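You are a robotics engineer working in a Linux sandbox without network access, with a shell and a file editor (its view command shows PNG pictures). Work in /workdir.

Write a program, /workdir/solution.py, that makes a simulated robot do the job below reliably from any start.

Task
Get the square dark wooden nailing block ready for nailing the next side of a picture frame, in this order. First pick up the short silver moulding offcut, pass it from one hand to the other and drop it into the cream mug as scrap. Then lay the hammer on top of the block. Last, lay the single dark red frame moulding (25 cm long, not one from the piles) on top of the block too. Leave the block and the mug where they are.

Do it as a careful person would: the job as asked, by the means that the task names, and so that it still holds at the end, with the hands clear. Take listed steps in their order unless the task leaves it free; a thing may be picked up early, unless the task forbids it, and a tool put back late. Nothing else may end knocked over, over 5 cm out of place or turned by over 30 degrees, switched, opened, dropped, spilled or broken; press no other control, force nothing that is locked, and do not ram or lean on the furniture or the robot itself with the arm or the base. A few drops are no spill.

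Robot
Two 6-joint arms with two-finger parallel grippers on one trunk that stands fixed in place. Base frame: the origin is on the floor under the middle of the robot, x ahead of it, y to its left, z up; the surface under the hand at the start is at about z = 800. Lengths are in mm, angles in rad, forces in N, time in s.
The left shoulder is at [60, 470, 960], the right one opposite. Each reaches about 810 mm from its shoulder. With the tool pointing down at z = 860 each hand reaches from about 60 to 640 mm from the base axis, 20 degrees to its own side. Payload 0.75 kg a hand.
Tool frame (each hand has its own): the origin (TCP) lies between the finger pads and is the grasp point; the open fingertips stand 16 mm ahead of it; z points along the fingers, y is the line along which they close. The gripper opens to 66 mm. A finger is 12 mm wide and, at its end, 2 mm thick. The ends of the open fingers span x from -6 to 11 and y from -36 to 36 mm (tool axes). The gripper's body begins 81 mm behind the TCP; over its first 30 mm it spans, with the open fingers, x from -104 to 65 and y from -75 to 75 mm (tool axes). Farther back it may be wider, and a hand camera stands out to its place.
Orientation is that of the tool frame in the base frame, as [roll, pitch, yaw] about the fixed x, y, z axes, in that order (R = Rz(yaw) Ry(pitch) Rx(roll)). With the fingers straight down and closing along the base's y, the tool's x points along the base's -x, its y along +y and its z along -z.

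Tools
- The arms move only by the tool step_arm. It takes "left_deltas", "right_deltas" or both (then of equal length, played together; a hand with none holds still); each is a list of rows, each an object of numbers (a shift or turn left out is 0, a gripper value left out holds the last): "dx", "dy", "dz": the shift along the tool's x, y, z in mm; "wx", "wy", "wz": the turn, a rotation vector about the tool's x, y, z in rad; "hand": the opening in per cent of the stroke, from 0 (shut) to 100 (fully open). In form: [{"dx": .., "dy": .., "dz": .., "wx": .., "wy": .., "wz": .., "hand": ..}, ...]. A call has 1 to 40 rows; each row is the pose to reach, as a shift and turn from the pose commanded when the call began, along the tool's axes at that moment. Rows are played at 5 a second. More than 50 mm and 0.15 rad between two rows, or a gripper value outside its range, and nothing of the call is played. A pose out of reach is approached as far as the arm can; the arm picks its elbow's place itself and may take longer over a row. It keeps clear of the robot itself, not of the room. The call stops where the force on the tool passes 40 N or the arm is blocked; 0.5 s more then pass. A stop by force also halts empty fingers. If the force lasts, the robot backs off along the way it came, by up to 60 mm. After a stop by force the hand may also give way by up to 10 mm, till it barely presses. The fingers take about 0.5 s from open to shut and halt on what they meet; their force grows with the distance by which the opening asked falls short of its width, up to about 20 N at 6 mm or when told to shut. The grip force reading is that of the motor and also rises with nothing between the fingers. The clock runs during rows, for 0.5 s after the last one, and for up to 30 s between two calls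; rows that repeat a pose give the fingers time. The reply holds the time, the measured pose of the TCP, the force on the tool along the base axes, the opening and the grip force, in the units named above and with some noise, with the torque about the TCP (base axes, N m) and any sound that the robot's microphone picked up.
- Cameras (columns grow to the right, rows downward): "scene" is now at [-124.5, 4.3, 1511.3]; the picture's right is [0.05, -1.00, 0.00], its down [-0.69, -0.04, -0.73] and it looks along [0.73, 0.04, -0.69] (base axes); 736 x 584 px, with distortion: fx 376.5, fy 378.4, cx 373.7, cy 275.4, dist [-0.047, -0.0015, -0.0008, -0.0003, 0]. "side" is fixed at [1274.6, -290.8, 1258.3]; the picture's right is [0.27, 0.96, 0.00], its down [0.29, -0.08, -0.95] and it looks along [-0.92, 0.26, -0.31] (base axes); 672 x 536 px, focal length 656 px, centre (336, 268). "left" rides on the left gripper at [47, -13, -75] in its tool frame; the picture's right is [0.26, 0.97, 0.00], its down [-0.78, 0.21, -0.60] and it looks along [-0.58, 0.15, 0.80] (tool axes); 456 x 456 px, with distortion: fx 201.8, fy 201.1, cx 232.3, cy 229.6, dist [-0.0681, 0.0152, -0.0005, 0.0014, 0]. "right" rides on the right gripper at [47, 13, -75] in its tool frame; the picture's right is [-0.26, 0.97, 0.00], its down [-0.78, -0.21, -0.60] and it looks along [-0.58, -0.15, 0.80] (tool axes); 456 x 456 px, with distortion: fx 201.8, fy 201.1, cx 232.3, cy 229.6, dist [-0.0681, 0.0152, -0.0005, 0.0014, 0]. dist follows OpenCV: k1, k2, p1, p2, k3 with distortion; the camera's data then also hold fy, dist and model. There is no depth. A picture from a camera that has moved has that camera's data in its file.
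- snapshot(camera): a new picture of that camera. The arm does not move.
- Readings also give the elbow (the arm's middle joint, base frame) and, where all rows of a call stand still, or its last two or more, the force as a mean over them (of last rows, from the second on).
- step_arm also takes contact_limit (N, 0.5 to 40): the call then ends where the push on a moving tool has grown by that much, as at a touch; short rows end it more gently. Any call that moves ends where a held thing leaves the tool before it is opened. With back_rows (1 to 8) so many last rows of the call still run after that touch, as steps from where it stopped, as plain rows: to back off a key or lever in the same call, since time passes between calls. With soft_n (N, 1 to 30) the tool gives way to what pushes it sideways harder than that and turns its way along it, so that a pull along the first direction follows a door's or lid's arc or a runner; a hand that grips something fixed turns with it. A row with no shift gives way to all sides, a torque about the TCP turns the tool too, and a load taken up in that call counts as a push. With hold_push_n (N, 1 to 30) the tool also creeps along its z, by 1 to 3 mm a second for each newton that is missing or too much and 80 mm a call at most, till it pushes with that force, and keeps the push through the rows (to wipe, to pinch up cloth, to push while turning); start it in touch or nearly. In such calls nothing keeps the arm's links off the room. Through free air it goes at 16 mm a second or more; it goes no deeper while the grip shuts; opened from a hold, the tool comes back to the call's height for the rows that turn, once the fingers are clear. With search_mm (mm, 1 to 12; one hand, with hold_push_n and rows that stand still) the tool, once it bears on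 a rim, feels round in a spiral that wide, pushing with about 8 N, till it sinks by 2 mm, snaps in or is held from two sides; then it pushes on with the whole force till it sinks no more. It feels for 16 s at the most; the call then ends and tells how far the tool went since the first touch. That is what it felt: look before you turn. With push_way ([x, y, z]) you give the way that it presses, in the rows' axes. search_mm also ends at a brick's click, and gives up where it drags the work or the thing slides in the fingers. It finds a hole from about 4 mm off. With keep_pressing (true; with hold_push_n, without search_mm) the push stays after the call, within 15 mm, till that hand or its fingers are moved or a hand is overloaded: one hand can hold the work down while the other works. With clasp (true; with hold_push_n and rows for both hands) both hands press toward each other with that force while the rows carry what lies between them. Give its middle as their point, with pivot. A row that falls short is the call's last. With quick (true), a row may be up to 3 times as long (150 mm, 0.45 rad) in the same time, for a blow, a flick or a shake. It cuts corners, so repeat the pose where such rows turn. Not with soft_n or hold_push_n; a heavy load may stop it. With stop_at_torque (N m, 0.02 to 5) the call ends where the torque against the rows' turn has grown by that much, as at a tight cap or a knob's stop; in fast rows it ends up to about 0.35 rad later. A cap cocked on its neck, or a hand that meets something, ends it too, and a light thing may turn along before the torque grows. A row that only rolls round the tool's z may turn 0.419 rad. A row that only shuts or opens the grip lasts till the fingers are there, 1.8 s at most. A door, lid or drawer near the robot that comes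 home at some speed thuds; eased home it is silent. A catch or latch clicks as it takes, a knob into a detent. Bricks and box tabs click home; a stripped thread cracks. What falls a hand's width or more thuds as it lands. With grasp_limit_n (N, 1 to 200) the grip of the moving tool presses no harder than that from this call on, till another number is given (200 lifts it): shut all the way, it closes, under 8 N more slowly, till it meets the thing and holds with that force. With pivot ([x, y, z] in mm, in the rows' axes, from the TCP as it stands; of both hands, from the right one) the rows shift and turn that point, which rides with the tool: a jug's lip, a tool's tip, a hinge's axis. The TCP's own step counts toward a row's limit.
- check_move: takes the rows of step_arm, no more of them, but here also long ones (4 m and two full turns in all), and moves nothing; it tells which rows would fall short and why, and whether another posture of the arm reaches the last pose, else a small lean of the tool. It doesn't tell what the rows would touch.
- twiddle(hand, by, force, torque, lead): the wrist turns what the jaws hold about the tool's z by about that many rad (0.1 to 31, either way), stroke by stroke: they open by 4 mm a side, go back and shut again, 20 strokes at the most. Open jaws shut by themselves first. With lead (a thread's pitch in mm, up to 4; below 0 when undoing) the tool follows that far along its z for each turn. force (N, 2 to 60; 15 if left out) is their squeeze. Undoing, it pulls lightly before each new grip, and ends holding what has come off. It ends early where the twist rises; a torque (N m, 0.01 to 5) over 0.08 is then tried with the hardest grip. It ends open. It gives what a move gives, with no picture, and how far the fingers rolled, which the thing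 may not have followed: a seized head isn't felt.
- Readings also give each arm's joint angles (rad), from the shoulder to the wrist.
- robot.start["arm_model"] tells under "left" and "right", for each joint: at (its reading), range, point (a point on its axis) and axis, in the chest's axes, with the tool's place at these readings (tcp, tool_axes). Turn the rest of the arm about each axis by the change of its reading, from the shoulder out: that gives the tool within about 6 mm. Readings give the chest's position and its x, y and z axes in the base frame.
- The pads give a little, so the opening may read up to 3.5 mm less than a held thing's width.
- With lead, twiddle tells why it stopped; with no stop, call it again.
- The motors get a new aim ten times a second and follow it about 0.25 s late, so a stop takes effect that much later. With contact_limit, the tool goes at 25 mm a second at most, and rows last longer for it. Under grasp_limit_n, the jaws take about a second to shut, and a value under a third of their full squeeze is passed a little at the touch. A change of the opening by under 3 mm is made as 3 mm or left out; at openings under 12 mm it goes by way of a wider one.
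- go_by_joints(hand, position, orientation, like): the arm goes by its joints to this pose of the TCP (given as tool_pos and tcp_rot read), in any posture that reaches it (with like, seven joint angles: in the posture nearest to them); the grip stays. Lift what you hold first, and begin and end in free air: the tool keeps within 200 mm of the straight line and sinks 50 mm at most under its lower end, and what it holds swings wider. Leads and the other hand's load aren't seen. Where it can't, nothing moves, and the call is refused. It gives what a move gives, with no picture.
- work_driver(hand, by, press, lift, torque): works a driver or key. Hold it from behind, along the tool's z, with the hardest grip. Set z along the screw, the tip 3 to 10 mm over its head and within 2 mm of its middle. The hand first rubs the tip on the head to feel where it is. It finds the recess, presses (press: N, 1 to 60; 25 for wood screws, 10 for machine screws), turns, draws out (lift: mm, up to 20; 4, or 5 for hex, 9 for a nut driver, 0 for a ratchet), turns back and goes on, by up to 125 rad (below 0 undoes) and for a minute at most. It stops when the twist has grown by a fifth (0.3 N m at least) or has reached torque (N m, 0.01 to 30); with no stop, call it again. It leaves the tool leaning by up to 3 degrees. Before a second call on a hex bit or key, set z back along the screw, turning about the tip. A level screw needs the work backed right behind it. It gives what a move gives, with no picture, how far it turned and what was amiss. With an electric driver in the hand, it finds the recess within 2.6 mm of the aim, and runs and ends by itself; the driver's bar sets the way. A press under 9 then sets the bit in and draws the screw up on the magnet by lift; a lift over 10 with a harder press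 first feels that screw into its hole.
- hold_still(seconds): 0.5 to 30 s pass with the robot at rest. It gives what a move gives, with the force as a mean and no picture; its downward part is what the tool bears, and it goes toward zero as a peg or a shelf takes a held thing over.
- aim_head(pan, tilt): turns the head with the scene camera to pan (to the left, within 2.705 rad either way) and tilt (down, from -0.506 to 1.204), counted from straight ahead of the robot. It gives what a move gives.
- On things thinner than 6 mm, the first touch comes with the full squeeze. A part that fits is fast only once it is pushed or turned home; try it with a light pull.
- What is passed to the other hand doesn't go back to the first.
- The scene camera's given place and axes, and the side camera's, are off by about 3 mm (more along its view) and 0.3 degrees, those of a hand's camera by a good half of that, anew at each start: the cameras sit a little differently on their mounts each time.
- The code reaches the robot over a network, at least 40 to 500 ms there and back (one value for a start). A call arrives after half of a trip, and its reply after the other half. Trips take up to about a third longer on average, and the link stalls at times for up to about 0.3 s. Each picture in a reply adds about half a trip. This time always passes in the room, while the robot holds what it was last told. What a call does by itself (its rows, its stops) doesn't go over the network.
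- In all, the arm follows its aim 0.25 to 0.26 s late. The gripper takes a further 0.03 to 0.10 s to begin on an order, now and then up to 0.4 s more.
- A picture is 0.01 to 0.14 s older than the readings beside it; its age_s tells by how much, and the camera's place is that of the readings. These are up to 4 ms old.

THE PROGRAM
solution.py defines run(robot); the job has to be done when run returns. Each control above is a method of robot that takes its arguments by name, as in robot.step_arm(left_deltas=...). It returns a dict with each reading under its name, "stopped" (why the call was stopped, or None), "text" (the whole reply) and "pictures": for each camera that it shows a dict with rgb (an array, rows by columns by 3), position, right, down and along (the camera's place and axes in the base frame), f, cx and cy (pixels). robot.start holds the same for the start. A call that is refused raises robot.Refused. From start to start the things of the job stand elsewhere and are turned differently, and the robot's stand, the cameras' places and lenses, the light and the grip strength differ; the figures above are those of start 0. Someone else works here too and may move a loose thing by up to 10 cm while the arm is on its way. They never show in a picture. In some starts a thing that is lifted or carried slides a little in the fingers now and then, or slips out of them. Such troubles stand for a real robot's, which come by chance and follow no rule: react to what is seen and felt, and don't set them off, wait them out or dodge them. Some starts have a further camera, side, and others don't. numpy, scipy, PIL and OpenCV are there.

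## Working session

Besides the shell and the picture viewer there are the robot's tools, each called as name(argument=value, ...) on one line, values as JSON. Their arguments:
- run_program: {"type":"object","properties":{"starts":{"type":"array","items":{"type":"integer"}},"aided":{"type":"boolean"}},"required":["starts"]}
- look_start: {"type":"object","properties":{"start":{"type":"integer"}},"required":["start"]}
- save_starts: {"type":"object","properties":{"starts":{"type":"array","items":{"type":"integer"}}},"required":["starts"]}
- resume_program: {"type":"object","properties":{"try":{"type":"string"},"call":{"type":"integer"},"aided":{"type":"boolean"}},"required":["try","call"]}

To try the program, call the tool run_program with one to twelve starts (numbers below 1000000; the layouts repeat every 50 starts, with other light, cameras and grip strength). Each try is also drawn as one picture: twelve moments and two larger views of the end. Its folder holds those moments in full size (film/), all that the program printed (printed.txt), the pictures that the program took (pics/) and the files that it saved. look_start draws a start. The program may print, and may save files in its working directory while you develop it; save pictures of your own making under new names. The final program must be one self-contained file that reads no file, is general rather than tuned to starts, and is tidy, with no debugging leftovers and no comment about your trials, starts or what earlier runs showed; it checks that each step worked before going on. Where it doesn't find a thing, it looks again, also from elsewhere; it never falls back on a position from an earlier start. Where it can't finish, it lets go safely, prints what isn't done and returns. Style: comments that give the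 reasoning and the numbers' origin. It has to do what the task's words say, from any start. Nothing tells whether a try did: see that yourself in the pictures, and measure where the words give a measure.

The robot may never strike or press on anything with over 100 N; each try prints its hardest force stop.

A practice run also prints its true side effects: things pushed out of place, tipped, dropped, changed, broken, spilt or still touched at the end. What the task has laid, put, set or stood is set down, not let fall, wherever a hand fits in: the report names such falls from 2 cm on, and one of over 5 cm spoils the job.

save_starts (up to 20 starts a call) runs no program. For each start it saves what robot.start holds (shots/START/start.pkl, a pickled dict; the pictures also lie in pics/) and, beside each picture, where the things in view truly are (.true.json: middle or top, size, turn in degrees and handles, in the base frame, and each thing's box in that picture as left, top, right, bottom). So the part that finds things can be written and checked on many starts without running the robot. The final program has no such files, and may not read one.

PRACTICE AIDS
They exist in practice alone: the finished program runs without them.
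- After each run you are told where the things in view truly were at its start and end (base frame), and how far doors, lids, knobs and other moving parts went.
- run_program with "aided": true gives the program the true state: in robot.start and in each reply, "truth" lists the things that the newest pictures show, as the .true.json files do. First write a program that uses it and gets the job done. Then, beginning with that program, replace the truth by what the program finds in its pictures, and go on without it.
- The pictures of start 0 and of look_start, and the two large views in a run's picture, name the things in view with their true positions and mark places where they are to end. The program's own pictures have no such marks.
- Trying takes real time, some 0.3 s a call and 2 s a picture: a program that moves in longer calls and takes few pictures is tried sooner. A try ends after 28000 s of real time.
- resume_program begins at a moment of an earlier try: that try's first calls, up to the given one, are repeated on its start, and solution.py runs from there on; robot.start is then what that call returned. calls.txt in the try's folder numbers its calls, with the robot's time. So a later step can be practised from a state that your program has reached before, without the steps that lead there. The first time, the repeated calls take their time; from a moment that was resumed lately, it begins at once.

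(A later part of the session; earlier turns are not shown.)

```bash
cd /workdir && cat p/a_head.py p/b_things.py p/c_seeing.py
```

```text
"""Gets the nailing block ready: the offcut goes from hand to hand into the mug, then the hammer and
the red moulding are laid on the block.

Things are found by fitting their outlines to the scene picture. The hands truly lie a centimetre or two
from where they are read, so every grip, the hand-over and the drop are corrected with the camera of the hand
that does them, and heights are found by touch. Each step is checked and, if need be, done again from
wherever the thing then lies. Lengths are in mm and angles in rad, in the base frame unless said otherwise.
"""
from collections import namedtuple
from itertools import product

import cv2
import numpy as np
from scipy.optimize import linprog
from scipy.spatial import cKDTree
from scipy.spatial.transform import Rotation


class Setback(Exception):
    """A step went wrong and is worth another try."""


class Lost(Exception):
    """A thing shows in no view."""


# ---------------------------------------------------------------------------------------------- geometry

UP = np.array([0.0, 0.0, 1.0])
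FINGERS_DOWN = np.diag([-1.0, 1.0, -1.0])


class Pose:
    """A frame: its origin p and its axes, the columns of R."""

    def __init__(self, p, R):
        self.p, self.R = np.asarray(p, float), R

    def __matmul__(self, other):
        return Pose(self.p + self.R @ other.p, self.R @ other.R)

    def inv(self):
        return Pose(-self.R.T @ self.p, self.R.T)

    def apply(self, points):
        return np.asarray(points, float) @ self.R.T + self.p

    def shifted(self, by):
        return Pose(self.p + by, self.R)

    def raised(self, height):
        return self.shifted(height * UP)

    def backed(self, distance):
        return self.shifted(-distance * self.R[:, 2])

    def turned(self, R, pivot):
        return Pose(pivot + R @ (self.p - pivot), R @ self.R)

    @property
    def yaw(self):
        return np.arctan2(self.R[1, 0], self.R[0, 0])


def turn(axis, angle):
    return Rotation.from_euler(axis, angle).as_matrix()


def spin(vector):
    return Rotation.from_rotvec(vector).as_matrix()


def flat(point, yaw):
    return Pose(point, turn('z', yaw))


def tool_axes(yaw, pitch=0.0, roll=0.0):
    """Fingers down and closing across the heading yaw; pitch swings their tips toward that heading."""
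    return turn('z', yaw) @ turn('x', roll) @ turn('y', -pitch) @ FINGERS_DOWN


def is_level(pose):
    """Whether one of the frame's axes is upright, within 3 degrees."""
    return np.abs(pose.R[2]).max() > np.cos(0.05)


def heading(yaw):
    return np.array([np.cos(yaw), np.sin(yaw), 0.0])


def wrap(angle):
    return (angle + np.pi) % (2 * np.pi) - np.pi


def unit(v):
    return v / np.maximum(np.linalg.norm(v, axis=-1, keepdims=True), 1e-9)


def excess(value, limit):
    return np.maximum(value - limit, 0)


def steps(limit, step):
    """Evenly spaced values from -limit to limit."""
    return step * np.arange(-(limit // step), limit // step + 1)


def box(xs, ys, zs):
    """All combinations of the coordinates: the corners of a box, or a grid."""
    return np.stack(np.meshgrid(xs, ys, zs), -1).reshape(-1, 3).astype(float)


def ring(radius, z, count=24):
    return np.array([radius * heading(a) + z * UP for a in np.linspace(0, 2 * np.pi, count, endpoint=False)])


# ------------------------------------------------------------------------------------------------ things
# Sizes are those of the things themselves, in their own frames.

TABLE = 800.0
BLOCK_HEIGHT, BLOCK_HALF_WIDTH = 30.0, 100.0
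BLOCK_NEAR, BLOCK_FENCE, BLOCK_FAR = -115.0, 118.0, 133.0    # the top's near edge and its fence, 7 mm high
BLOCK_TOP = TABLE + BLOCK_HEIGHT
TABLE_EDGE, CLUTTER_RIGHT, CLUTTER_LEFT = -300.0, -540.0, 410.0    # the free table's bounds, from the block's middle
MUG_RADIUS, MUG_HEIGHT, MUG_HANDLE = 39.0, 95.0, 38.0
MUG_RIM = TABLE + MUG_HEIGHT


def is_flat_on_table(pose):
    return pose.p[2] < TABLE + 16 and is_level(pose)


# A way to lie still: the roll about the length, the height of the middle, the width that the fingers read.
Rest = namedtuple('Rest', 'roll height width')


class Shape:
    """A thing as convex parts.

    Its colours are weights for log red, green and blue under which it is darker than the table and than the
    block's top. Differences of logarithms do not depend on a camera's brightness or colour cast.
    """

    def __init__(self, name, parts, colour, colour_on_block=None):
        self.name, self.parts = name, parts
        self.colour, self.colour_on_block = np.float32(colour), np.float32(colour_on_block or colour)


class Stick(Shape):
    """A long thing along x that is gripped across, near its balance; spine points stand in for its bulk."""

    def __init__(self, name, parts, colour, colour_on_block, rests, purple=0.0, balance=0.0, bulges=()):
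        super().__init__(name, parts, colour, colour_on_block)
        self.rests, self.balance = rests, np.array([balance, 0, 0])
        self.purple = purple    # its log red and blue less twice its log green, counted from the table's
        self.opening = rests[0].width + 29    # leaves each finger more than the error after a close look
        self.half = max(part[:, 0].max() for part in parts)
        self.spine = np.vstack([box(np.linspace(-1, 1, 17) * (self.half - 5), (-6, 6), (-6, 6)), *bulges])

    def rest(self, pose):
        roll = np.arctan2(pose.R[2, 1], pose.R[2, 2])
        return min(self.rests, key=lambda rest: abs(wrap(rest.roll - roll)))

    def rolled(self, pose, rest):
        """The same place and heading, but lying another way."""
        now = self.rest(pose)
        return Pose(pose.p + (rest.height - now.height) * UP, pose.R @ turn('x', rest.roll - now.roll))


def moulding_parts(length):
    """The body and the lip of a 30 x 18 mm profile; both ends are mitred, so the outer face (-y) is longest."""
    profiles = ([(-15, -9), (-15, 7.5), (-13, 9), (-4, 8.5), (5, 6.5), (9, 5), (9, -9)],
                [(5, -1.5), (5, 6.5), (9, 5), (15, 1.5), (15, -1.5)])
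    return [np.array([(end * (length / 2 - 15 - y), y, z) for y, z in profile for end in (-1, 1)])
            for profile in profiles]


def hammer_parts():
    """The head, with the peen toward +y, and the oval handle."""
    head = np.vstack([box((-110, -89), (-40.5, 15), (-10.5, 10.5)), box((-101, -98), (46.5,), (-10.5, 10.5))])
    ovals = [np.c_[np.full(12, x), ring(1, 0, 12)[:, :2] * radii]
             for x, radii in ((-117, (8, 6.5)), (113, (12, 10)), (117, (9, 7)))]
    return [head, np.vstack(ovals)]


FACE_UP, ON_EDGE, FACE_DOWN = Rest(0.0, 9.0, 29.0), Rest(np.pi / 2, 15.0, 17.0), Rest(np.pi, 9.0, 29.0)
# Silver is less red and bluer than wood, the red moulding is dark in green, and the hammer's handle is darker
# than the table but only less red than the block. The hammer balances just behind its head.
OFFCUT = Stick('silver offcut', moulding_parts(100), (1, 0, -0.7), None, [FACE_UP, ON_EDGE, FACE_DOWN])
HELD_OFFCUT = Shape(OFFCUT.name, OFFCUT.parts, (0.8, 0, -0.2))    # held up, its sides mirror the table's hue
MOULDING = Stick('red moulding', moulding_parts(251), (-0.3, 0.8, 0), None, [FACE_UP, ON_EDGE, FACE_DOWN], 0.35)
HAMMER = Stick('hammer', hammer_parts(), (0, 0, 0.6), (3, -3, 0), [Rest(0.0, 10.5, 17.0), Rest(np.pi, 10.5, 17.0)],
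               -0.1, balance=-75.0, bulges=[box((-106, -93), (-38, -20, 20, 42), (0,))])
STICKS = MOULDING, HAMMER, OFFCUT    # the plainest first
# The mug is found by its shaded mouth within the bright rim; the block's origin is the middle of its top.
MUG = Shape('mug', [ring(35.5, 0)], (0, 0, 1))
BLOCK = Shape('block', [box((BLOCK_NEAR, BLOCK_FAR), (-BLOCK_HALF_WIDTH, BLOCK_HALF_WIDTH), (-BLOCK_HEIGHT, 0)),
                        box((BLOCK_FENCE, BLOCK_FAR), (-BLOCK_HALF_WIDTH, BLOCK_HALF_WIDTH), (0, 7))], (0, 0, 0.6))

# A finger in sections: z, least and greatest x, and y outward from its pad, in the tool's frame, as measured in the
# hands' pictures. The second outline is generous and includes the knuckle, to mask a hand's fingers in its own camera.
FINGER = [[(16, -1.5, 8, 0.5, 2.5), (-36, -15, 21, 5, 25.5)], [(-36, -15, 21, 5, 25.5), (-81, -19, 15, 5.5, 29)]]
FINGER_MASK = [[(18, -3, 10, -1, 3), (-45, -15, 19, -1, 29), (-100, -18, 21, -2, 60)],
               [(-32, -14, 19, 14, 60), (-50, -14, 27, 12, 62), (-100, -14, 30, 12, 62)]]


def finger_parts(opening, outlines):
    return [np.vstack([box((x0, x1), side * (opening / 2 + np.array([y0, y1])), (z,))
                       for z, x0, x1, y0, y1 in sections])
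            for sections in outlines for side in (-1, 1)]


def hand_shape(opening):
    """The black fingers and the rail that they run on."""
    return Shape('hand', finger_parts(opening, FINGER) + [box((-30, 30), (-80, 80), (-81, -131))], (0.3, 0.3, 0.3))


# ------------------------------------------------------------------------------------------------ seeing

def silhouette(part, eye):
    """The corners, edges and outward normals of a convex part's outline as seen from eye."""
    rays = unit(part - eye)
    widest = np.unravel_index(np.argmin(rays @ rays.T), (len(rays), len(rays)))
    ahead = unit(rays[widest[0]] + rays[widest[1]])
    across = np.linalg.svd(ahead[None])[2][1:]
    drawn = 1000 * rays @ across.T / np.maximum(rays @ ahead, 0.01)[:, None]
    corners = part[cv2.convexHull(drawn.astype(np.float32), returnPoints=False).ravel()]
    edges = np.roll(corners, -1, 0) - corners
    normals = unit(np.cross(edges, corners - eye))
    return corners, edges, normals * np.sign(np.sum(normals * (corners - part.mean(axis=0))))


def outline(parts, eye, count):
    """Points and normals on the joint outline of the parts, evenly spread as seen from eye."""
    hulls = [silhouette(part, eye) for part in parts]
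    corners, edges, normals = (np.vstack(column) for column in zip(*hulls))
    ends = np.cumsum(np.linalg.norm(unit(corners + edges - eye) - unit(corners - eye), axis=1))
    places = np.interp((np.arange(count) + 0.5) / count * ends[-1], np.r_[0, ends], np.arange(len(ends) + 1))
    index, share = places.astype(int), places % 1
    near, far = (np.linalg.norm(points - eye, axis=1)[index] for points in (corners, corners + edges))
    share = share * near / (share * near + (1 - share) * far)    # undoes the foreshortening along an edge
    points, normals = corners[index] + share[:, None] * edges[index], normals[index]
    covered = np.any([((points + normals - eye) @ hull[2].T < 0).all(axis=1) for hull in hulls], axis=0)
    return points[~covered], normals[~covered]


def sample(image, pixels):
    return cv2.remap(image, pixels.astype(np.float32), None, cv2.INTER_LINEAR, borderValue=np.nan)


def soften(contrast):
    """Levels contrasts off, so that a whole faint outline beats a few stark edges."""
    return contrast / (np.abs(contrast) + 0.1)


# quality: the share of the outline in view that shows as an edge; seen: the share in view; score ranks fits.
Fit = namedtuple('Fit', 'pose quality seen score')


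class View:
    """A picture with its camera, and masks for what is hidden, what is the block's top and what may be a stick."""

    def __init__(self, picture):
        u, _, vt = np.linalg.svd(np.array([picture['right'], picture['down'], picture['along']], float).T)
        self.pose = Pose(picture['position'], u @ vt)
        self.focal = (picture['f'], picture.get('fy', picture['f']))
        self.centre = (picture['cx'], picture['cy'])
        self.dist = [float(k) for k in picture.get('dist', np.zeros(5))]
        self.log = np.log(cv2.GaussianBlur(picture['rgb'].astype(np.float32), (0, 0), 0.7) + 10)    # +10 tames grain
        self.hidden = np.pad(np.zeros(np.subtract(self.log.shape[:2], 4), bool), 2, constant_values=True)
        self.on_block = np.zeros_like(self.hidden)
        self.likely = self.new_on_block = None

    def pixels(self, points):
        """Projects points given in the camera's frame, with OpenCV's distortion."""
        depth = np.maximum(points[..., 2], 1.0)
        x, y = points[..., 0] / depth, points[..., 1] / depth
        r2 = np.minimum(x * x + y * y, 4.0)    # the polynomial holds only within the picture
        k1, k2, p1, p2, k3 = self.dist
        radial = 1 + r2 * (k1 + r2 * (k2 + r2 * k3)) + 2 * (p1 * y + p2 * x)
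        return np.stack([(x * radial + p2 * r2) * self.focal[0] + self.centre[0],
                         (y * radial + p1 * r2) * self.focal[1] + self.centre[1]], -1)

    def project(self, points):
        return self.pixels((points - self.pose.p) @ self.pose.R)

    def colours(self, points):
        return sample(self.log, self.project(points)[None])[0]

    def colours_on_table(self, points):
        """The colours at those of the points that are neither hidden nor seen against the block."""
        x, y = np.clip(self.project(points).round().astype(int), 0, np.subtract(self.hidden.shape[::-1], 1)).T
        return self.log[y, x][~(self.hidden[y, x] | self.on_block[y, x])]

    def pixel_size(self, point):
        return np.linalg.norm(point - self.pose.p) / self.focal[0]

    def mask(self, parts, pose):
        mask = np.zeros(self.hidden.shape, np.uint8)
        for part in parts:
            corners, edges, _ = silhouette(pose.apply(part), self.pose.p)
            points = corners[:, None] + np.linspace(0, 1, 12, endpoint=False)[:, None] * edges[:, None]
            cv2.fillPoly(mask, [np.clip(self.project(points.reshape(-1, 3)), -4000, 4000).round().astype(np.int32)], 1)
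        return mask > 0

    def hide(self, parts, pose):
        self.hidden |= self.mask(parts, pose)

    def hide_balls(self, centres, radii):
        rows, columns = np.indices(self.hidden.shape)
        for centre, (x, y), radius in zip(centres, self.project(centres), radii):
            self.hidden |= np.hypot(columns - x, rows - y) < radius / self.pixel_size(centre)

    def mark_block(self, block, seam=7.0):
        """Tells the block's top from the table, and hides its sides and fence, whose edges would mislead."""
        inner, outer = BLOCK_HALF_WIDTH - seam, BLOCK_HALF_WIDTH + seam
        self.on_block = self.mask([box((BLOCK_NEAR + seam, BLOCK_FENCE - seam), (-inner, inner), (0,))], block)
        whole = box((BLOCK_NEAR - seam, BLOCK_FAR + seam), (-outer, outer), (-BLOCK_HEIGHT, 7))
        self.hidden |= self.mask([whole], block) & ~self.on_block

    def mark_block_roughly(self, block):
        """The same for a hand's camera, which is too far off its reading to hide the block's sides."""
        self.on_block = self.mask(BLOCK.parts, block)
        self.hidden |= cv2.morphologyEx(np.uint8(self.on_block), cv2.MORPH_GRADIENT, np.ones((3, 3))) > 0

    def compare(self, first, places):
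        """A stick can only be where it lay in the first picture or where the picture has changed since.

        The head comes back to its aim only within a few pixels, so the first picture is shifted into line, and a
        shade counts as new only if no neighbouring pixel had it.
        """
        size, around = self.hidden.shape[::-1], np.ones((5, 5))
        window = cv2.createHanningWindow(size, cv2.CV_32F)
        (x, y), _ = cv2.phaseCorrelate(first.log.mean(axis=2), self.log.mean(axis=2), window)
        before = cv2.warpAffine(first.log, np.float32([[1, 0, x], [0, 1, y]]), size)
        change = np.maximum(self.log - cv2.dilate(before, around), cv2.erode(before, around) - self.log)
        likely = (change.max(axis=2) > 0.08) & ~self.hidden
        for stick in STICKS:
            likely |= self.mask(stick.parts, places[stick])
        self.likely = cv2.dilate(likely.astype(np.float32), np.ones((7, 7)))

    def compare_block(self, first, was, block):
        """Notes how the block's top differs from when it was bare, which takes away its grain and chips."""
        corners = box((BLOCK_NEAR, BLOCK_FAR), (-BLOCK_HALF_WIDTH, BLOCK_HALF_WIDTH), (0,))
        warp = cv2.getPerspectiveTransform(np.float32(first.project(was.apply(corners))),
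                                           np.float32(self.project(block.apply(corners))))
        self.new_on_block = self.log - cv2.warpPerspective(first.log, warp, self.hidden.shape[::-1])

    def is_likely(self, points):
        if self.likely is None:
            return np.ones(len(points), bool)
        return sample(self.likely, self.project(points)[None])[0] > 0

    def shades(self, shape, blur=0.01):
        """The picture weighted so that the shape is dark; NaN where hidden."""
        on_table, on_block = self.log @ shape.colour, self.log @ shape.colour_on_block
        if shape is HAMMER and self.new_on_block is not None:
            # In glaring light the handle has the block's hue, so any change counts; but only a little, as its
            # shadow is a change too.
            on_block = self.new_on_block @ shape.colour_on_block - 0.35 * np.linalg.norm(self.new_on_block, axis=2)
        on_table, on_block = (cv2.GaussianBlur(shade, (0, 0), blur) for shade in (on_table, on_block))
        return np.where(self.hidden, np.nan, np.where(self.on_block, on_block, on_table)).astype(np.float32)

    def outline(self, shape, pose, count):
        return outline(shape.parts, pose.inv().apply(self.pose.p), count)

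    def search(self, shape, poses, shifts, reach, keep=6):
        """Tries each pose at each shift, comparing the shades at reach inside and outside the outline.

        Returns the best few that differ from each other.
        """
        image = self.shades(shape, 0.4 * reach / self.pixel_size(poses[0].p))
        moves = (shifts @ self.pose.R).astype(np.float32)[:, None]
        found = []
        for pose in poses:
            points, normals = self.outline(shape, pose, 56)
            pairs = (self.pose.inv() @ pose).apply(np.vstack([points - reach * normals, points + reach * normals]))
            inside, outside = np.hsplit(sample(image, self.pixels(moves + pairs.astype(np.float32))), 2)
            scores = np.nan_to_num(soften(outside - inside), nan=0.25).mean(axis=1)    # hidden: neither for nor against
            for _ in range(3):
                best = np.argmax(scores)
                found.append((scores[best], pose.shifted(shifts[best])))
                scores[np.linalg.norm(shifts - shifts[best], axis=1) < 25] = -1
        kept = []
        for _, pose in sorted(found, key=lambda item: -item[0]):
            if all(np.linalg.norm(pose.p - other.p) > 15 or np.trace(pose.R.T @ other.R) < 2.9 for other in kept):
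                kept.append(pose)
                if len(kept) == keep:
                    break
        return kept

    def refine(self, shape, start, spread, reach, anchor=(0, 0, 0)):
        """Draws the outline to the nearest edges within reach, by robust least squares.

        spread is how far the pose may plausibly be off: three shifts, and three turns about the anchor.
        """
        image, pivot, spread = self.shades(shape), start.apply(anchor), np.array(spread, float)
        pixel = self.pixel_size(pivot)

        def posed(change):
            return start.turned(spin(change[3:] * spread[3:]), pivot).shifted(change[:3] * spread[:3])

        def edges(pose, offsets):
            points, normals = self.outline(shape, pose, 200)
            at = self.project(pose.apply(points))
            tangents = np.cross(normals, unit(points - pose.inv().apply(self.pose.p)))
            outward = unit((self.project(pose.apply(points + 0.5 * tangents)) - at)[:, ::-1] * (1, -1))
            outward *= np.sign(np.sum(outward * (self.project(pose.apply(points + 0.5 * normals)) - at), 1))[:, None]
            lines, step = at[:, None] + offsets[:, None] * outward[:, None], 1.3 * outward[:, None]
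            return points, at, outward, sample(image, lines + step) - sample(image, lines - step)

        change = np.zeros(6)
        for span in np.maximum(reach / pixel * np.array([1, 1, 0.7, 0.5, 0.3, 0.2]), 2.0):
            offsets = steps(span, 0.33)
            points, at, outward, contrast = edges(posed(change), offsets)
            strength = soften(np.nan_to_num(contrast) / 2) * (1 - 0.3 * (offsets / span) ** 2)
            gaps = offsets[strength.argmax(axis=1)]
            trust = np.maximum(strength.max(axis=1), 0) * ~np.isnan(contrast[:, len(offsets) // 2])
            slopes = np.array([np.sum((self.project(posed(change + nudge).apply(points)) - at) * outward, 1) / 0.02
                               for nudge in 0.02 * np.eye(6)]).T
            step = np.zeros(6)
            for _ in range(6):
                weights = 0.3 * trust / (1 + ((gaps - slopes @ step) / (0.3 * span)) ** 2)
                step = np.linalg.solve(slopes.T * weights @ slopes + np.eye(6), slopes.T @ (weights * gaps) - change)
            change += step
        contrast = edges(posed(change), np.array([-1, 0, 1]) * max(0.7, 0.6 / pixel))[3].max(axis=1)
        seen, contrast = np.mean(~np.isnan(contrast)), contrast[~np.isnan(contrast)]
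        if len(contrast) < 12:
            return Fit(start, 0.0, 0.0, 0.0)
        quality = np.clip(contrast / 0.12, -1, 1).mean()    # a step of 12 % is well above grain and wood figure
        score = seen * (quality + 0.3 * soften(contrast).mean()) + 0.6 * (1 - seen) - 0.002 * change @ change
        return Fit(posed(change), quality, seen, score)


def best_of(fits):
    return max(fits, key=lambda fit: fit.score)
```

```bash
cd /workdir && cat p/d_bench.py p/e_arms.py
```

```text
# ------------------------------------------------------------------------------------------------- bench

WORK_AREA = ((480, 0), (310, 580))    # the middle and half size of what the hands reach of the table
ON_A_SURFACE = (6, 6, 1, 0.01, 0.01, 0.1)    # a lying thing can only be off in x, y and yaw
CLEAR_FIT = 0.8    # a thing in plain view scores about 1, a chip that is taken for it about 0.6


def is_cream(view, mug):
    """Any dark spot fits the mouth's outline, but the mug's rim is as bright as the table and its mouth of one hue."""
    rim, mouth = (np.median(view.colours(mug.apply(ring(radius, 0))), axis=0) for radius in (MUG_RADIUS - 1.5, 25))
    bright = rim[2] > np.percentile(view.log[..., 2], 70) - 0.2
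    return bright and (mouth - rim).min() > -1.1 and np.ptp(mouth - rim) < 0.4


def strangeness(view, stick, pose):
    """How far the hues inside and around an outline are from the stick's and the bare table's.

    Light and shadow hardly change a hue and keep it under 0.5; drawer fronts, piles and the table's edge do not.
    """
    points, normals = view.outline(stick, pose, 100)
    inside, around = (view.colours_on_table(pose.apply(points + step * normals)) for step in (-5, 12))
    table = view.colours_on_table(box(WORK_AREA[0][0] + steps(250, 25), steps(400, 25), (TABLE,)))
    if min(len(inside), len(around), len(table)) < 10:
        return 0.0
    inside, around = inside - np.median(table, axis=0), around - np.median(table, axis=0)
    return (np.abs(inside @ (1, -2, 1) - stick.purple).mean() + np.ptp(around, axis=1).mean()
            + 0.4 * np.mean(around.mean(axis=1) < -0.6))


class Bench:
    """Where the things were last known to be."""

    def __init__(self):
        self.where = {}
        self.carried = set()
        self.tried = []    # each grip tried so far, with the stick and the place where it lay
        self.missed = []    # each stick and place where a hand has looked for it in vain
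        self.landmark = None    # the block's first place, from which the table's bounds count

    def depth_on_block(self, points):
        """How far inside the edges of the block's top each point is; negative outside."""
        x, y, _ = np.moveaxis(self.where[BLOCK].inv().apply(points), -1, 0)
        return np.minimum(np.minimum(x - BLOCK_NEAR, BLOCK_FAR - x), BLOCK_HALF_WIDTH - np.abs(y))

    def come_to_rest(self, stick, point, yaw, rest):
        """The stick's pose with its weight as low as table and block allow; it may lean on the block's edge."""
        level = Pose([*point[:2], TABLE + rest.height], turn('z', yaw) @ turn('x', rest.roll))
        spine, balance = level.apply(stick.spine), level.apply(stick.balance)
        lifted = self.depth_on_block(spine) > 4
        if not lifted.any():
            return level
        levers = np.c_[np.ones(len(spine)), spine[:, :2] - balance[:2]]
        bounds = [(0, None), (-0.6, 0.6), (-0.6, 0.6)]    # steeper than that, it would slide off
        rise, *slopes = linprog([1, 0, 0], -levers, -BLOCK_HEIGHT * lifted, bounds=bounds).x
        return level.turned(spin(np.arctan([slopes[1], -slopes[0], 0])), balance).raised(rise)

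    def lies_on_block(self, stick):
        """Whether it lies level on the top itself, its middle and its weight a finger's width inside the edges."""
        pose = self.where[stick]
        depth = self.depth_on_block(pose.apply([np.zeros(3), stick.balance])).min()
        return is_level(pose) and depth > 15 and self.overlap(stick, pose) < 0.3

    def gap_to_block(self, points):
        local = self.where[BLOCK].inv().apply(points)
        return np.min([np.linalg.norm(local - np.clip(local, part.min(axis=0), part.max(axis=0)), axis=1)
                       for part in BLOCK.parts], axis=0)

    def gap_to_mug(self, points):
        """The offcut may stand above the rim, and the handle is allowed for on all sides."""
        across = np.linalg.norm(points[:, :2] - self.where[MUG].p[:2], axis=1)
        return np.min([np.hypot(excess(across, radius), excess(points[:, 2], top)) for radius, top in
                       ((MUG_RADIUS + 4, MUG_RIM + 15), (MUG_RADIUS + MUG_HANDLE, MUG_RIM - 12))], axis=0)

    def gap_to_others(self, points, stick):
        spines = [self.where[other].apply(other.spine) for other in STICKS
                  if other in self.where and other is not stick]
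        return cKDTree(np.vstack(spines)).query(points)[0] - 9 if spines else np.full(points.shape[:-1], np.inf)

    def candidates(self, view, shape, region):
        fits = (self.fit_stick if isinstance(shape, Stick) else self.fit_upright)(view, shape, *region)
        return [fit for fit in fits if self.is_credible(view, shape, fit)]

    def accept(self, shape, fits):
        """Notes the best of the fits as the shape's place; returns whether there is one."""
        if fits:
            self.where[shape] = best_of(fits).pose
            if shape is BLOCK and self.landmark is None:
                self.landmark = self.where[BLOCK].p
        return bool(fits)

    def locate(self, view, shape):
        return self.accept(shape, self.candidates(view, shape, WORK_AREA))

    def is_ruled_out(self, shape, pose):
        """One close look may fail in poor light; after three, the outline there is something else's."""
        return sum(thing is shape and np.linalg.norm(place - pose.p) < 15 for thing, place in self.missed) >= 3

    def is_credible(self, view, shape, fit):
        """On the table a whole outline shows; glare may wash out one side, which is forgiven if nothing else is in
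        doubt. Against the block's grain and chips more of it is lost, so less is asked there. Less again is asked
        wherever the comparison with the first picture backs the fit.
        """
        if fit.seen < 0.4 or self.is_ruled_out(shape, fit.pose):
            return False
        if shape not in self.where and fit.score < CLEAR_FIT:    # no earlier sighting backs it
            return False
        if not isinstance(shape, Stick):
            return fit.quality > 0.75
        backed = view.likely is not None
        if self.depth_on_block(fit.pose.apply(shape.spine)).max() < 0:
            return fit.quality > (0.7 if backed else 0.82) or fit.score > 0.88
        return fit.quality > (0.5 if backed else 0.7)

    def mask(self, view, shape):
        if shape is BLOCK:
            view.mark_block(self.where[BLOCK])
        elif shape is MUG:
            view.hide([np.vstack([ring(MUG_RADIUS + 3, 0), ring(MUG_RADIUS + 3, -MUG_HEIGHT)])], self.where[MUG])
        else:
            view.hide(shape.parts, self.where[shape])

    def fit_upright(self, view, shape, middle, span):
        if shape in self.where:    # others move a thing by 10 cm at most
            middle, span = self.where[shape].p, (130, 130)
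        if shape is BLOCK:    # it stands with its fence toward the back
            poses, cell = [flat([*middle[:2], BLOCK_TOP], yaw) for yaw in steps(0.5, 0.1)], 8
        else:
            poses, cell = [flat([*middle[:2], MUG_RIM], 0)], 3
        shifts = box(steps(span[0], cell), steps(span[1], cell), (0,))
        fits = [view.refine(shape, pose, ON_A_SURFACE, 8)
                for part in np.array_split(shifts, 6) for pose in view.search(shape, poses, part, cell, keep=3)]
        return [fit for fit in fits if shape is BLOCK or is_cream(view, fit.pose)]

    def locate_across_mug(self, view):
        """Notes the offcut's place if it has come to lie across the mug's rim; returns whether it has."""
        shifts, mug = box(steps(24, 3), steps(24, 3), (0,)), self.where[MUG].p
        poses = [Pose(mug + rest.height * UP, turn('z', yaw) @ turn('x', rest.roll))
                 for rest in OFFCUT.rests for yaw in steps(np.pi, 0.15)]
        fit = best_of(view.refine(OFFCUT, pose, ON_A_SURFACE, 5) for pose in view.search(OFFCUT, poses, shifts, 3))
        across = fit.seen > 0.6 and fit.quality > 0.78    # rim and handle alone can mimic over half an outline
        if across:
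            self.where[OFFCUT] = fit.pose
        return across

    def fit_stick(self, view, stick, middle, span):
        # The steps in yaw and place keep the stick's ends within the search's reach.
        yaws = np.linspace(0, 2 * np.pi, int(stick.half / 2), endpoint=False)
        middle, shifts = np.r_[middle[:2], TABLE + 10], box(steps(span[0], 6), steps(span[1], 6), (0,))
        on_table = (middle + shifts - self.landmark)[:, 0] > TABLE_EDGE + 5    # the edge itself looks like a stick
        shifts = shifts[on_table & view.is_likely(middle + shifts)]
        if not len(shifts):
            return []
        fits = []
        poses = [flat(middle, yaw) for yaw in yaws]
        starts = view.search(stick, poses, shifts, 5.5, keep=24)    # any long edge on the table fills several places
        if stick in self.where:    # a faint outline near its last place must not be crowded out by stark ones
            near = shifts[np.linalg.norm((middle + shifts - self.where[stick].p)[:, :2], axis=1) < 110]
            starts += view.search(stick, poses, near, 5.5, keep=4) if len(near) else []
        for found in starts:
            ends = found.apply([(-stick.half, 0, 0), (stick.half, 0, 0)])
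            for rest in stick.rests:
                fit = view.refine(stick, self.rest_in_line(view.pose.p, stick, ends, rest), ON_A_SURFACE, 8)
                pose = self.come_to_rest(stick, fit.pose.p, fit.pose.yaw, rest)
                strange = strangeness(view, stick, pose)
                if strange < 0.6 if view.likely is None else view.is_likely(pose.apply(stick.spine)).mean() > 0.75:
                    doubt = self.doubt(stick, pose) + 1.5 * excess(strange, 0.3)
                    fits.append(fit._replace(pose=pose, score=fit.score - doubt))
        return fits

    def doubt(self, stick, pose):
        """Unless a picture clearly says so, a stick has not rolled over, swung round, gone far or climbed the block,
        and it does not lie where another one does.
        """
        last = self.where.get(stick, flat(pose.p, pose.yaw))
        rolled, swung = stick.rest(pose) is not stick.rest(last), np.cos(pose.yaw - last.yaw) < 0
        far, climbed = np.linalg.norm(pose.p - last.p) > 200, pose.p[2] > TABLE + 20 and stick not in self.carried
        return 0.04 * rolled + 0.06 * swung + 0.1 * far + 0.3 * climbed + 0.4 * self.overlap(stick, pose)

    def overlap(self, stick, pose):
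        """The share of the stick that is within a shadow's width of another one."""
        return np.mean(self.gap_to_others(pose.apply(stick.spine), stick) < 12)

    def rest_in_line(self, eye, stick, ends, rest):
        """A picture gives only the rays to a stick's ends; the heights come from what it would rest on there."""
        for _ in range(3):
            along = ends[1] - ends[0]
            pose = self.come_to_rest(stick, ends.mean(axis=0), np.arctan2(along[1], along[0]), rest)
            heights = pose.apply([(-stick.half, 0, 0), (stick.half, 0, 0)])[:, 2]
            ends = eye + (ends - eye) * ((heights - eye[2]) / (ends[:, 2] - eye[2]))[:, None]
        return pose


# -------------------------------------------------------------------------------------------------- arms

UPPER_ARM, FOREARM, WRIST_TO_TCP = 305.8, 300.0, 200.0    # between the joints of the arm model
MAX_STRETCH = 590.0    # shoulder to wrist, a little short of a straight elbow
STROKE, FINGERTIP, PAD_X = 66.0, 16.0, 3.0    # the pads' middle lies 3 mm along the tool's x


class Arm:
    def __init__(self, rig, side):
        self.rig, self.side = rig, side
        start = rig.robot.start
        self.shoulder = np.add(start['chest position'], start['arm_model'][side]['point'][1])
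        self.outward = np.sign(self.shoulder[1])
        self.park = Pose([330, 470 * self.outward, 1080], tool_axes(0))    # clear of the scene camera's view
        self.load, self.held, self.load_width = None, None, None    # the thing, its pose in the tool, its width
        self.origin = None    # the tool's pose over the free table that the load came from

    @property
    def pose(self):
        reading = self.rig.reading
        return Pose(reading[self.side + '_tool_pos'], turn('xyz', reading[self.side + '_tcp_rot']))

    @property
    def width(self):
        return self.rig.reading[self.side + '_gripper_width']

    @property
    def push(self):
        """The upward force on the tool, friction included."""
        return self.rig.reading[self.side + '_wrist_force'][2]

    def wrist(self, pose):
        return pose.backed(WRIST_TO_TCP).p

    def stretch(self, pose):
        return np.linalg.norm(self.wrist(pose) - self.shoulder)

    def bearing(self, point):
        x, y, _ = point - self.shoulder
        return np.arctan2(y, x)

    def azimuth(self, pose):
        return self.bearing(self.wrist(pose))

    def elbow(self, pose):
        stretch = self.stretch(pose)
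        cosine = (UPPER_ARM ** 2 + stretch ** 2 - FOREARM ** 2) / (2 * UPPER_ARM * stretch)
        rise = np.arcsin((self.wrist(pose) - self.shoulder)[2] / stretch) + np.arccos(np.clip(cosine, -1, 1))
        return self.shoulder + UPPER_ARM * (np.cos(rise) * heading(self.azimuth(pose)) + np.sin(rise) * UP)

    def wrist_bend(self, pose):
        return np.arccos(np.clip(unit(self.wrist(pose) - self.elbow(pose)) @ pose.R[:, 2], -1, 1))

    def balls(self, pose, opening):
        """Centres and radii of balls that fill the camera, the gripper's body, the fingers and the forearm."""
        balls = [(47, 0, -75, 24), (-80, 0, -103, 28), (0, 0, -165, 35)] + [(0, y, -118, 30) for y in steps(78, 39)]
        for z, beyond_pad, radius in ((11, 1, 5), (-4, 4, 7), (-22, 8, 11), (-45, 14, 17), (-72, 20, 22)):
            balls += [(PAD_X, side * (opening / 2 + beyond_pad), z, radius) for side in (-1, 1)]
        balls = np.array(balls)
        forearm = np.linspace(self.wrist(pose), self.elbow(pose), 7)
        return np.vstack([pose.apply(balls[:, :3]), forearm]), np.r_[balls[:, 3], np.full(7, 36)]

    def check_reach(self, pose):
        if self.stretch(pose) > UPPER_ARM + FOREARM:
            raise Setback(f'the {self.side} hand does not reach that far')

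    def within_reach(self, pose):
        x, y, z = self.wrist(pose) - self.shoulder
        return pose.shifted(-excess(np.hypot(x, y), np.sqrt(MAX_STRETCH ** 2 - z ** 2)) * heading(self.azimuth(pose)))

    def lean_and_yaw(self, pose):
        """The tool's lean from straight down and its yaw, counted so that no path crosses the last joint's stop."""
        lean = unit(np.cross(-UP, pose.R[:, 2])) * np.arccos(np.clip(-pose.R[2, 2], -1, 1))
        yaw, azimuth = Pose(pose.p, spin(-lean) @ pose.R @ FINGERS_DOWN).yaw, self.azimuth(pose)
        return np.r_[lean, azimuth + wrap(yaw - azimuth)]

    def path(self, start, goal, count):
        """Poses on the straight way, eased in and out."""
        first, last = self.lean_and_yaw(start), self.lean_and_yaw(goal)
        poses = []
        for share in (1 - np.cos(np.pi * np.arange(1, count + 1) / count)) / 2:
            angles = first + share * (last - first)
            poses.append(Pose(start.p + share * (goal.p - start.p), spin(angles[:3]) @ tool_axes(angles[3])))
        return [self.within_reach(pose) for pose in poses]

    def rows_needed(self, goal, step):
        """Easing makes the fastest row 1.6 times the mean, which keeps it under 50 mm and 0.15 rad."""
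        swing = np.linalg.norm(self.lean_and_yaw(goal) - self.lean_and_yaw(self.pose))
        return int(np.ceil(max(np.linalg.norm(goal.p - self.pose.p) / step, swing / 0.075, 1)))

    def move(self, goal, step=25.0, opening=None):
        self.rig.move({self: goal}, step, opening)

    def settle(self, goal):
        """Friction leaves the tool short of its aim; asking for what is still missing takes that up."""
        for _ in range(3):
            off = self.within_reach(goal).inv() @ self.pose
            if np.linalg.norm(off.p) < 2.5 and Rotation.from_matrix(off.R).magnitude() < 0.02:
                return
            self.move(goal)

    def sink(self, goal, step=12.0):
        """Lowers the tool in steps until it bears on something or reaches goal; returns whether it bears.

        A nearly straight arm magnifies the joints' friction into a large force along itself, which would trip a
        contact limit. Upward the lever is long and friction stays under 10 N, so a touch is told by that push alone.
        """
        for _ in range(30):
            left = self.pose.p[2] - goal.p[2]
            if self.push > 11:
                # Fingertips that press on wood jam as they open or shut. The arm gives way at 2 N a mm or less,
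                # so this takes the push off without lifting them.
                self.move(self.pose.raised(self.push / 2))
                return True
            if left < 3:
                break
            give = min(self.stretch(self.pose) / 500, 1)    # a folded arm is stiffer
            self.move(goal.raised(left - min(give * step, give * (17 - self.push), left + 4)), 12)
        return False

    def fingers(self, opening):
        """A stop by force halts the fingers on their way; the order is then given again."""
        for _ in range(3):
            self.rig.call('step_arm', **{self.side + '_deltas': [{'hand': per_cent(opening)}] * 2})
            if not self.rig.reading['stopped']:
                return
        raise Setback(self.rig.reading['stopped'])

    def grips(self, width):
        """Whether the fingers squeeze something that wide; the pads give by up to 3.5 mm."""
        return abs(self.width - width) < 5 and self.rig.reading[self.side + '_gripper_force'] > 8

    def take_load(self, stick, held):
        self.load, self.held, self.load_width, self.origin = stick, held, self.width, self.pose

    def release(self, gap=18.0):
        self.load = None
        self.fingers(self.width + gap)


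def per_cent(opening):
    return float(np.clip(100 * opening / STROKE, 0, 100))


def row(shift, opening):
    values = np.r_[shift.p, Rotation.from_matrix(shift.R).as_rotvec()]
    numbers = dict(zip(('dx', 'dy', 'dz', 'wx', 'wy', 'wz'), map(float, values)))
    return numbers if opening is None else {**numbers, 'hand': per_cent(opening)}


class Rig:
    """The robot with its latest readings."""

    def __init__(self, robot, bench):
        self.robot, self.bench, self.reading = robot, bench, robot.start
        self.arms = Arm(self, 'left'), Arm(self, 'right')

    def call(self, name, **arguments):
        """Makes a call, then checks that the hands still hold what they held."""
        try:
            self.reading = getattr(self.robot, name)(**arguments)
        except self.robot.Refused as refusal:
            raise Setback(f'refused: {refusal}')
        for arm in self.arms:
            stick = arm.load
            if stick and abs(arm.width - arm.load_width) > 7:
                self.bench.where[stick] = arm.pose @ arm.held
                arm.load_width = arm.width
                if arm.width < 8:
                    arm.load = None
                raise Setback(f'the {stick.name} slipped in the {arm.side} hand')

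    def view(self, camera):
        view = View(self.robot.snapshot(camera=camera)['pictures'][camera])
        for arm in self.arms:
            if camera == arm.side:
                view.hide(finger_parts(arm.width, FINGER_MASK), arm.pose)
            elif camera == 'scene':    # the balls are grown by the error of the readings
                centres, radii = arm.balls(arm.pose, arm.width)
                view.hide_balls(centres, radii + 15)
        return view

    def move(self, goals, step=25.0, opening=None):
        """Moves the arms to their goals at step mm a row.

        Near full stretch friction alone can hold an arm back or read as the 40 N that stop a call; there the move
        is taken up again.
        """
        for _ in range(4):
            trouble = self.play(goals, step, opening)
            if not trouble:
                return
            if max(arm.stretch(arm.pose) for arm in goals) < 560:
                break
        raise Setback(trouble)

    def play(self, goals, step, opening):
        """Plays the straight ways to the goals; returns what went wrong, if anything.

        Rows count from the measured pose but are added to the commanded one, so what makes up for sag is kept.
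        """
        count = max(arm.rows_needed(goal, step) for arm, goal in goals.items())
        paths = {arm: [arm.pose] + arm.path(arm.pose, goal, count) for arm, goal in goals.items()}
        for first in range(0, count, 36):
            deltas = {}
            for arm, path in paths.items():
                here, *ahead = path[first:first + 37]
                rows = [row(here.inv() @ pose, 0 if arm.load else opening) for pose in ahead]
                deltas[arm.side + '_deltas'] = rows + rows[-1:]
            self.call('step_arm', **deltas)
            if self.reading['stopped']:
                return self.reading['stopped']
            if 'would meet' in self.reading['text']:
                return 'an arm would meet the robot'
        if any(np.linalg.norm(arm.pose.p - path[-1].p) > 55 for arm, path in paths.items()):
            return 'an arm fell short'
```

```bash
cd /workdir && cat p/f_plan.py
```

```text
# ---------------------------------------------------------------------------------------------- planning
# Choices are ranked by a cost in which 10 is about a mild lean of the tool and 100 is likely trouble.

PITCHES = np.radians(np.arange(0, 41, 5))    # beyond 40 degrees the hand's camera comes down on the thing
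CARRY = 50.0    # above the block's top: a hanging hammer head clears it, and what slips has not far to fall


class Grip(namedtuple('Grip', 'along way pitch roll')):
    """Where on a stick's length the pads close, which way the hand heads along it (1 or -1), and how it leans."""

    def tool(self, stick, pose):
        """The tool's pose at the stick, with the lowest corner of the open fingers level with its underside."""
        rest, x = stick.rest(pose), self.way * pose.R[:, 0]
        y = unit(np.cross(UP, x))
        lean = tool_axes(0, self.pitch, self.roll)
        corners = box((PAD_X - 5, PAD_X + 5), np.array([-0.5, 0.5]) * stick.opening, (FINGERTIP,)) @ lean.T
        pads = lean @ (PAD_X, 0, FINGERTIP - 9)
        frame = Pose(pose.apply([self.along, 0, 0]), np.c_[x, y, np.cross(x, y)])
        return frame @ Pose([-pads[0], -pads[1], -rest.height - corners[:, 2].min()], lean)

    def above(self, stick, place):
        """Where the way down onto place begins.

        A pinch is a weak hinge. Where the hammer's head is behind the fingers it can sag until it hangs, and would
        jam if lowered straight; coming down at a slant from the head's side lays it flat again.
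        """
        slant = 45.0 if stick is HAMMER and self.way > 0 else 0.0
        return self.tool(stick, place).shifted(CARRY * UP - slant * place.R[:, 0])

    def cost(self):
        pitch, roll = np.degrees([self.pitch, self.roll])
        return 0.25 * pitch + 0.5 * abs(roll) + 0.06 * roll ** 2


def cheapest(plans):
    return min(plans, key=lambda plan: plan.cost)


def stretch_cost(stretch):
    return 5 * excess(stretch, MAX_STRETCH - 4) + 0.2 * excess(stretch, 560)


def posture_cost(arm, tool):
    """Keeps off a straight elbow, a straight wrist and the stops of the last two joints (2.2 and 3.05 rad)."""
    twist, bend = abs(arm.lean_and_yaw(tool)[3] - arm.azimuth(tool)), arm.wrist_bend(tool)
    return (stretch_cost(arm.stretch(tool)) + 2 * twist + 60 * excess(twist, 2.0)
            + 150 * excess(0.35, bend) + 300 * excess(bend, 2.0))


def tool_cost(bench, arm, stick, tool, opening):
    """Posture and nearness to other things. It is judged 10 mm up, as the fingertips are meant to touch down."""
    centres, radii = arm.balls(tool.raised(10), opening)
    gaps = (bench.gap_to_mug(centres), 25), (bench.gap_to_block(centres), 8), (bench.gap_to_others(centres, stick), 12)
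    return posture_cost(arm, tool.raised(20)) + sum(3 * excess(wanted, (gap - radii).min()) for gap, wanted in gaps)


Pick = namedtuple('Pick', 'cost arm grip')


def pick_options(bench, arm, stick, pitches=PITCHES, behind=0.0, shift=0.0):
    """For each way round and pitch, the pick with the best roll; behind sets the pads back, shift moves the stick."""
    pose = bench.where[stick].shifted(shift)
    rolls = np.radians(steps(24 if stick is HAMMER else 16, 4))    # only the handle is round enough for more
    failed = [grip for thing, place, grip in bench.tried if thing is stick and np.linalg.norm(place - pose.p) < 10]
    for way, pitch in product((1, -1), pitches):
        # The more the fingers lean, the farther from the hammer's head they must close.
        along = stick.balance[0] - way * behind + (1 + 15 * pitch) * (stick is HAMMER)
        grips = [Grip(along, way, pitch, roll) for roll in rolls]
        cost, grip = min((grip.cost() + tool_cost(bench, arm, stick, grip.tool(stick, pose), stick.opening), grip)
                         for grip in grips)
        # What has left the stick lying where it was would likely do so again.
        yield Pick(cost + sum(12 for old in failed if old.way == way and abs(old.pitch - pitch) < 0.1), arm, grip)


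def places_on_block(bench, stick, rest):
    """Poses for the stick on the block's top, best first, with their costs.

    Both things are about as long as the top, so they lie side by side: the hammer in the right half, where the
    right hand reaches, and the moulding in the left. Any other place is a last resort, if that half is not free.
    """
    if stick is HAMMER:
        usual = box(steps(70, 5), np.arange(-65, 0, 5), np.arange(0, 360, 5))
    else:
        usual = box(np.arange(-50, -15, 5), np.arange(35, 75, 5), np.r_[steps(15, 5), 180 + steps(15, 5)])
    options = np.vstack([usual, box(steps(70, 10), steps(70, 10), np.arange(0, 360, 15))])
    middles, yaws = options[:, :2], np.radians(options[:, 2:])
    spine = stick.spine @ turn('x', rest.roll).T
    x = middles[:, :1] + np.cos(yaws) * spine[:, 0] - np.sin(yaws) * spine[:, 1]
    y = middles[:, 1:] + np.sin(yaws) * spine[:, 0] + np.cos(yaws) * spine[:, 1]
    inside = np.minimum(x - BLOCK_NEAR, BLOCK_HALF_WIDTH - np.abs(y))
    middle_inside = np.minimum(middles[:, 0] - BLOCK_NEAR, BLOCK_HALF_WIDTH - np.abs(middles[:, 1]))
    cost = 0.3 * excess(6, inside.min(axis=1)) + 0.6 * excess(55, middle_inside)
    cost[len(usual):] += 60
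    if stick is HAMMER:    # the head lies wholly on the top; only the handle's end may bear on the fence
        head = spine[:, 0] < stick.balance[0]
        cost += 3 * excess(6, inside[:, head].min(axis=1)) + 3 * excess(x[:, head].max(axis=1), BLOCK_FENCE - 22)
        cost += 15 * (x.max(axis=1) > BLOCK_FENCE - 17) + 2 * excess(y.max(axis=1), 10)
    else:
        cost += 2 * excess(x.max(axis=1), BLOCK_FENCE - 30)
    block = bench.where[BLOCK]
    gap = bench.gap_to_others(block.apply(np.stack([x, y, 0 * x + 10], -1)), stick).min(axis=1)
    cost += 1.5 * excess(35, gap) + 10 * excess(15, gap)
    best = np.argsort(cost)[:1500]
    places = [block @ Pose([*middles[i], rest.height], turn('z', yaws[i, 0]) @ turn('x', rest.roll)) for i in best]
    return places, cost[best]


Transfer = namedtuple('Transfer', 'cost arm grip release place')


def plan_transfer(bench, arms, stick):
    """Chooses arm, grip and place together, since near full reach one lean has to serve both ends."""
    rest = stick.rest(bench.where[stick])
    places, place_costs = places_on_block(bench, stick, rest)
    origins, axes = np.array([place.p for place in places]), np.array([place.R for place in places])
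    plans = []
    for arm in arms:
        for pick_cost, _, grip in pick_options(bench, arm, stick):
            # A roll that only the pick needs can be given up: the thing then rocks level as it is set down.
            for roll in {grip.roll, grip.roll / 2, 0.0}:
                release = grip._replace(roll=roll)
                tool = places[0].inv() @ release.tool(stick, places[0]).raised(20)
                stretches = np.linalg.norm(origins + axes @ arm.wrist(tool) - arm.shoulder, axis=1)
                for i in np.argsort(place_costs + stretch_cost(stretches))[:5]:
                    cost = tool_cost(bench, arm, stick, release.tool(stick, places[i]), rest.width + 18)
                    centres, radii = arm.balls(release.above(stick, places[i]), rest.width)
                    cost += 3 * excess(20, (bench.gap_to_mug(centres) - radii).min())
                    cost += pick_cost + place_costs[i] + 40 * abs(grip.roll - roll)
                    plans.append(Transfer(cost, arm, grip, release, places[i]))
    return cheapest(plans)


Hold = namedtuple('Hold', 'tool opening press')    # press: how far the tool is aimed below what it touches


def hold_for_pull(bench, arm, stick, grip):
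    """How to take hold of a stick that has to be drawn over the table first; None if the grip will do as it is."""
    pose = bench.where[stick]
    if not is_flat_on_table(pose):
        return None
    tool = grip._replace(roll=np.clip(grip.roll, -0.2, 0.2)).tool(stick, pose)    # leaning more, a hand holds badly
    centres, radii = arm.balls(tool, stick.opening)
    clear_of_mug = (bench.gap_to_mug(centres) > radii - 5).all()    # its model is generous by that much
    if arm.stretch(tool) < MAX_STRETCH and clear_of_mug:
        # Hard by the block no finger fits in beside it, so the shut fingertips bear on its top. The 8 mm to spare
        # are for the hand's unknown lean and for its trailing its command.
        cramped = (bench.gap_to_block(centres) < radii + 8).any()
        return Hold(tool.raised(2 * stick.rest(pose).height), 0, 4) if cramped else None
    # Far out or hard by the mug, it is gripped wherever that can be done, or else hooked with shut fingers. A hook
    # needs room beside the stick, and far from its balance it would only turn it.
    holds = [(30 * abs(roll) + 0.05 * abs(along), Grip(along, way, PITCHES[-1], roll).tool(stick, pose), stick.opening)
             for along, way, roll in product(steps(stick.half - 35, 20), (1, -1), np.radians(steps(24, 8)))
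             if stick is not HAMMER or along > stick.balance[0]]
    spine, balance = pose.apply(stick.spine), pose.apply(stick.balance)
    hook = tool_axes(arm.bearing(balance), PITCHES[-1])
    tips = (spine + 32 * heading(arm.bearing(balance))) * (1, 1, 0) + (TABLE + 5) * UP
    holds += [(20 + 0.5 * np.linalg.norm(tip - balance), Pose(tip, hook).backed(FINGERTIP), 0)
              for tip in tips[cKDTree(spine).query(tips)[0] > 20]]
    _, tool, opening = min(holds, key=lambda hold: hold[0] + tool_cost(bench, arm, stick, *hold[1:]))
    return Hold(tool, opening, 0)


def plan_drag(bench, arm, stick, hold):
    """A short shift that takes the stick past the other things to where it is easily picked, even at full lean."""
    spine, balance = bench.where[stick].apply(stick.spine), bench.where[stick].apply(stick.balance)

    def cost(drag):
        swept = np.vstack([spine + share * drag for share in (0.33, 0.67, 1)])
        x, y, _ = (spine + drag - bench.landmark).T
        gaps = (bench.gap_to_mug(swept), bench.gap_to_block(swept), bench.gap_to_others(swept, stick),
                x.mean() - TABLE_EDGE - 55, y - CLUTTER_RIGHT, CLUTTER_LEFT - y)    # from the edge, a hand's width
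        hand = max(tool_cost(bench, arm, stick, hold.tool.shifted(share * drag), hold.opening) for share in (0.5, 1))
        pick = cheapest(pick_options(bench, arm, stick, PITCHES[-1:], shift=drag)).cost
        far = excess(np.linalg.norm((balance + drag - arm.shoulder)[:2]), 540)
        return (hand + 0.5 * pick + 0.3 * far + 0.02 * np.linalg.norm(drag)
                + sum(2 * excess(30, gap.min()) for gap in gaps))

    # Shut fingers can only draw it toward the shoulder; gripped, it can also go sideways.
    return min((-length * heading(arm.bearing(balance) + swerve)
                for swerve, length in product(steps(1.3 if hold.opening else 0.6, 0.3), (70, 100, 130, 160))), key=cost)
```

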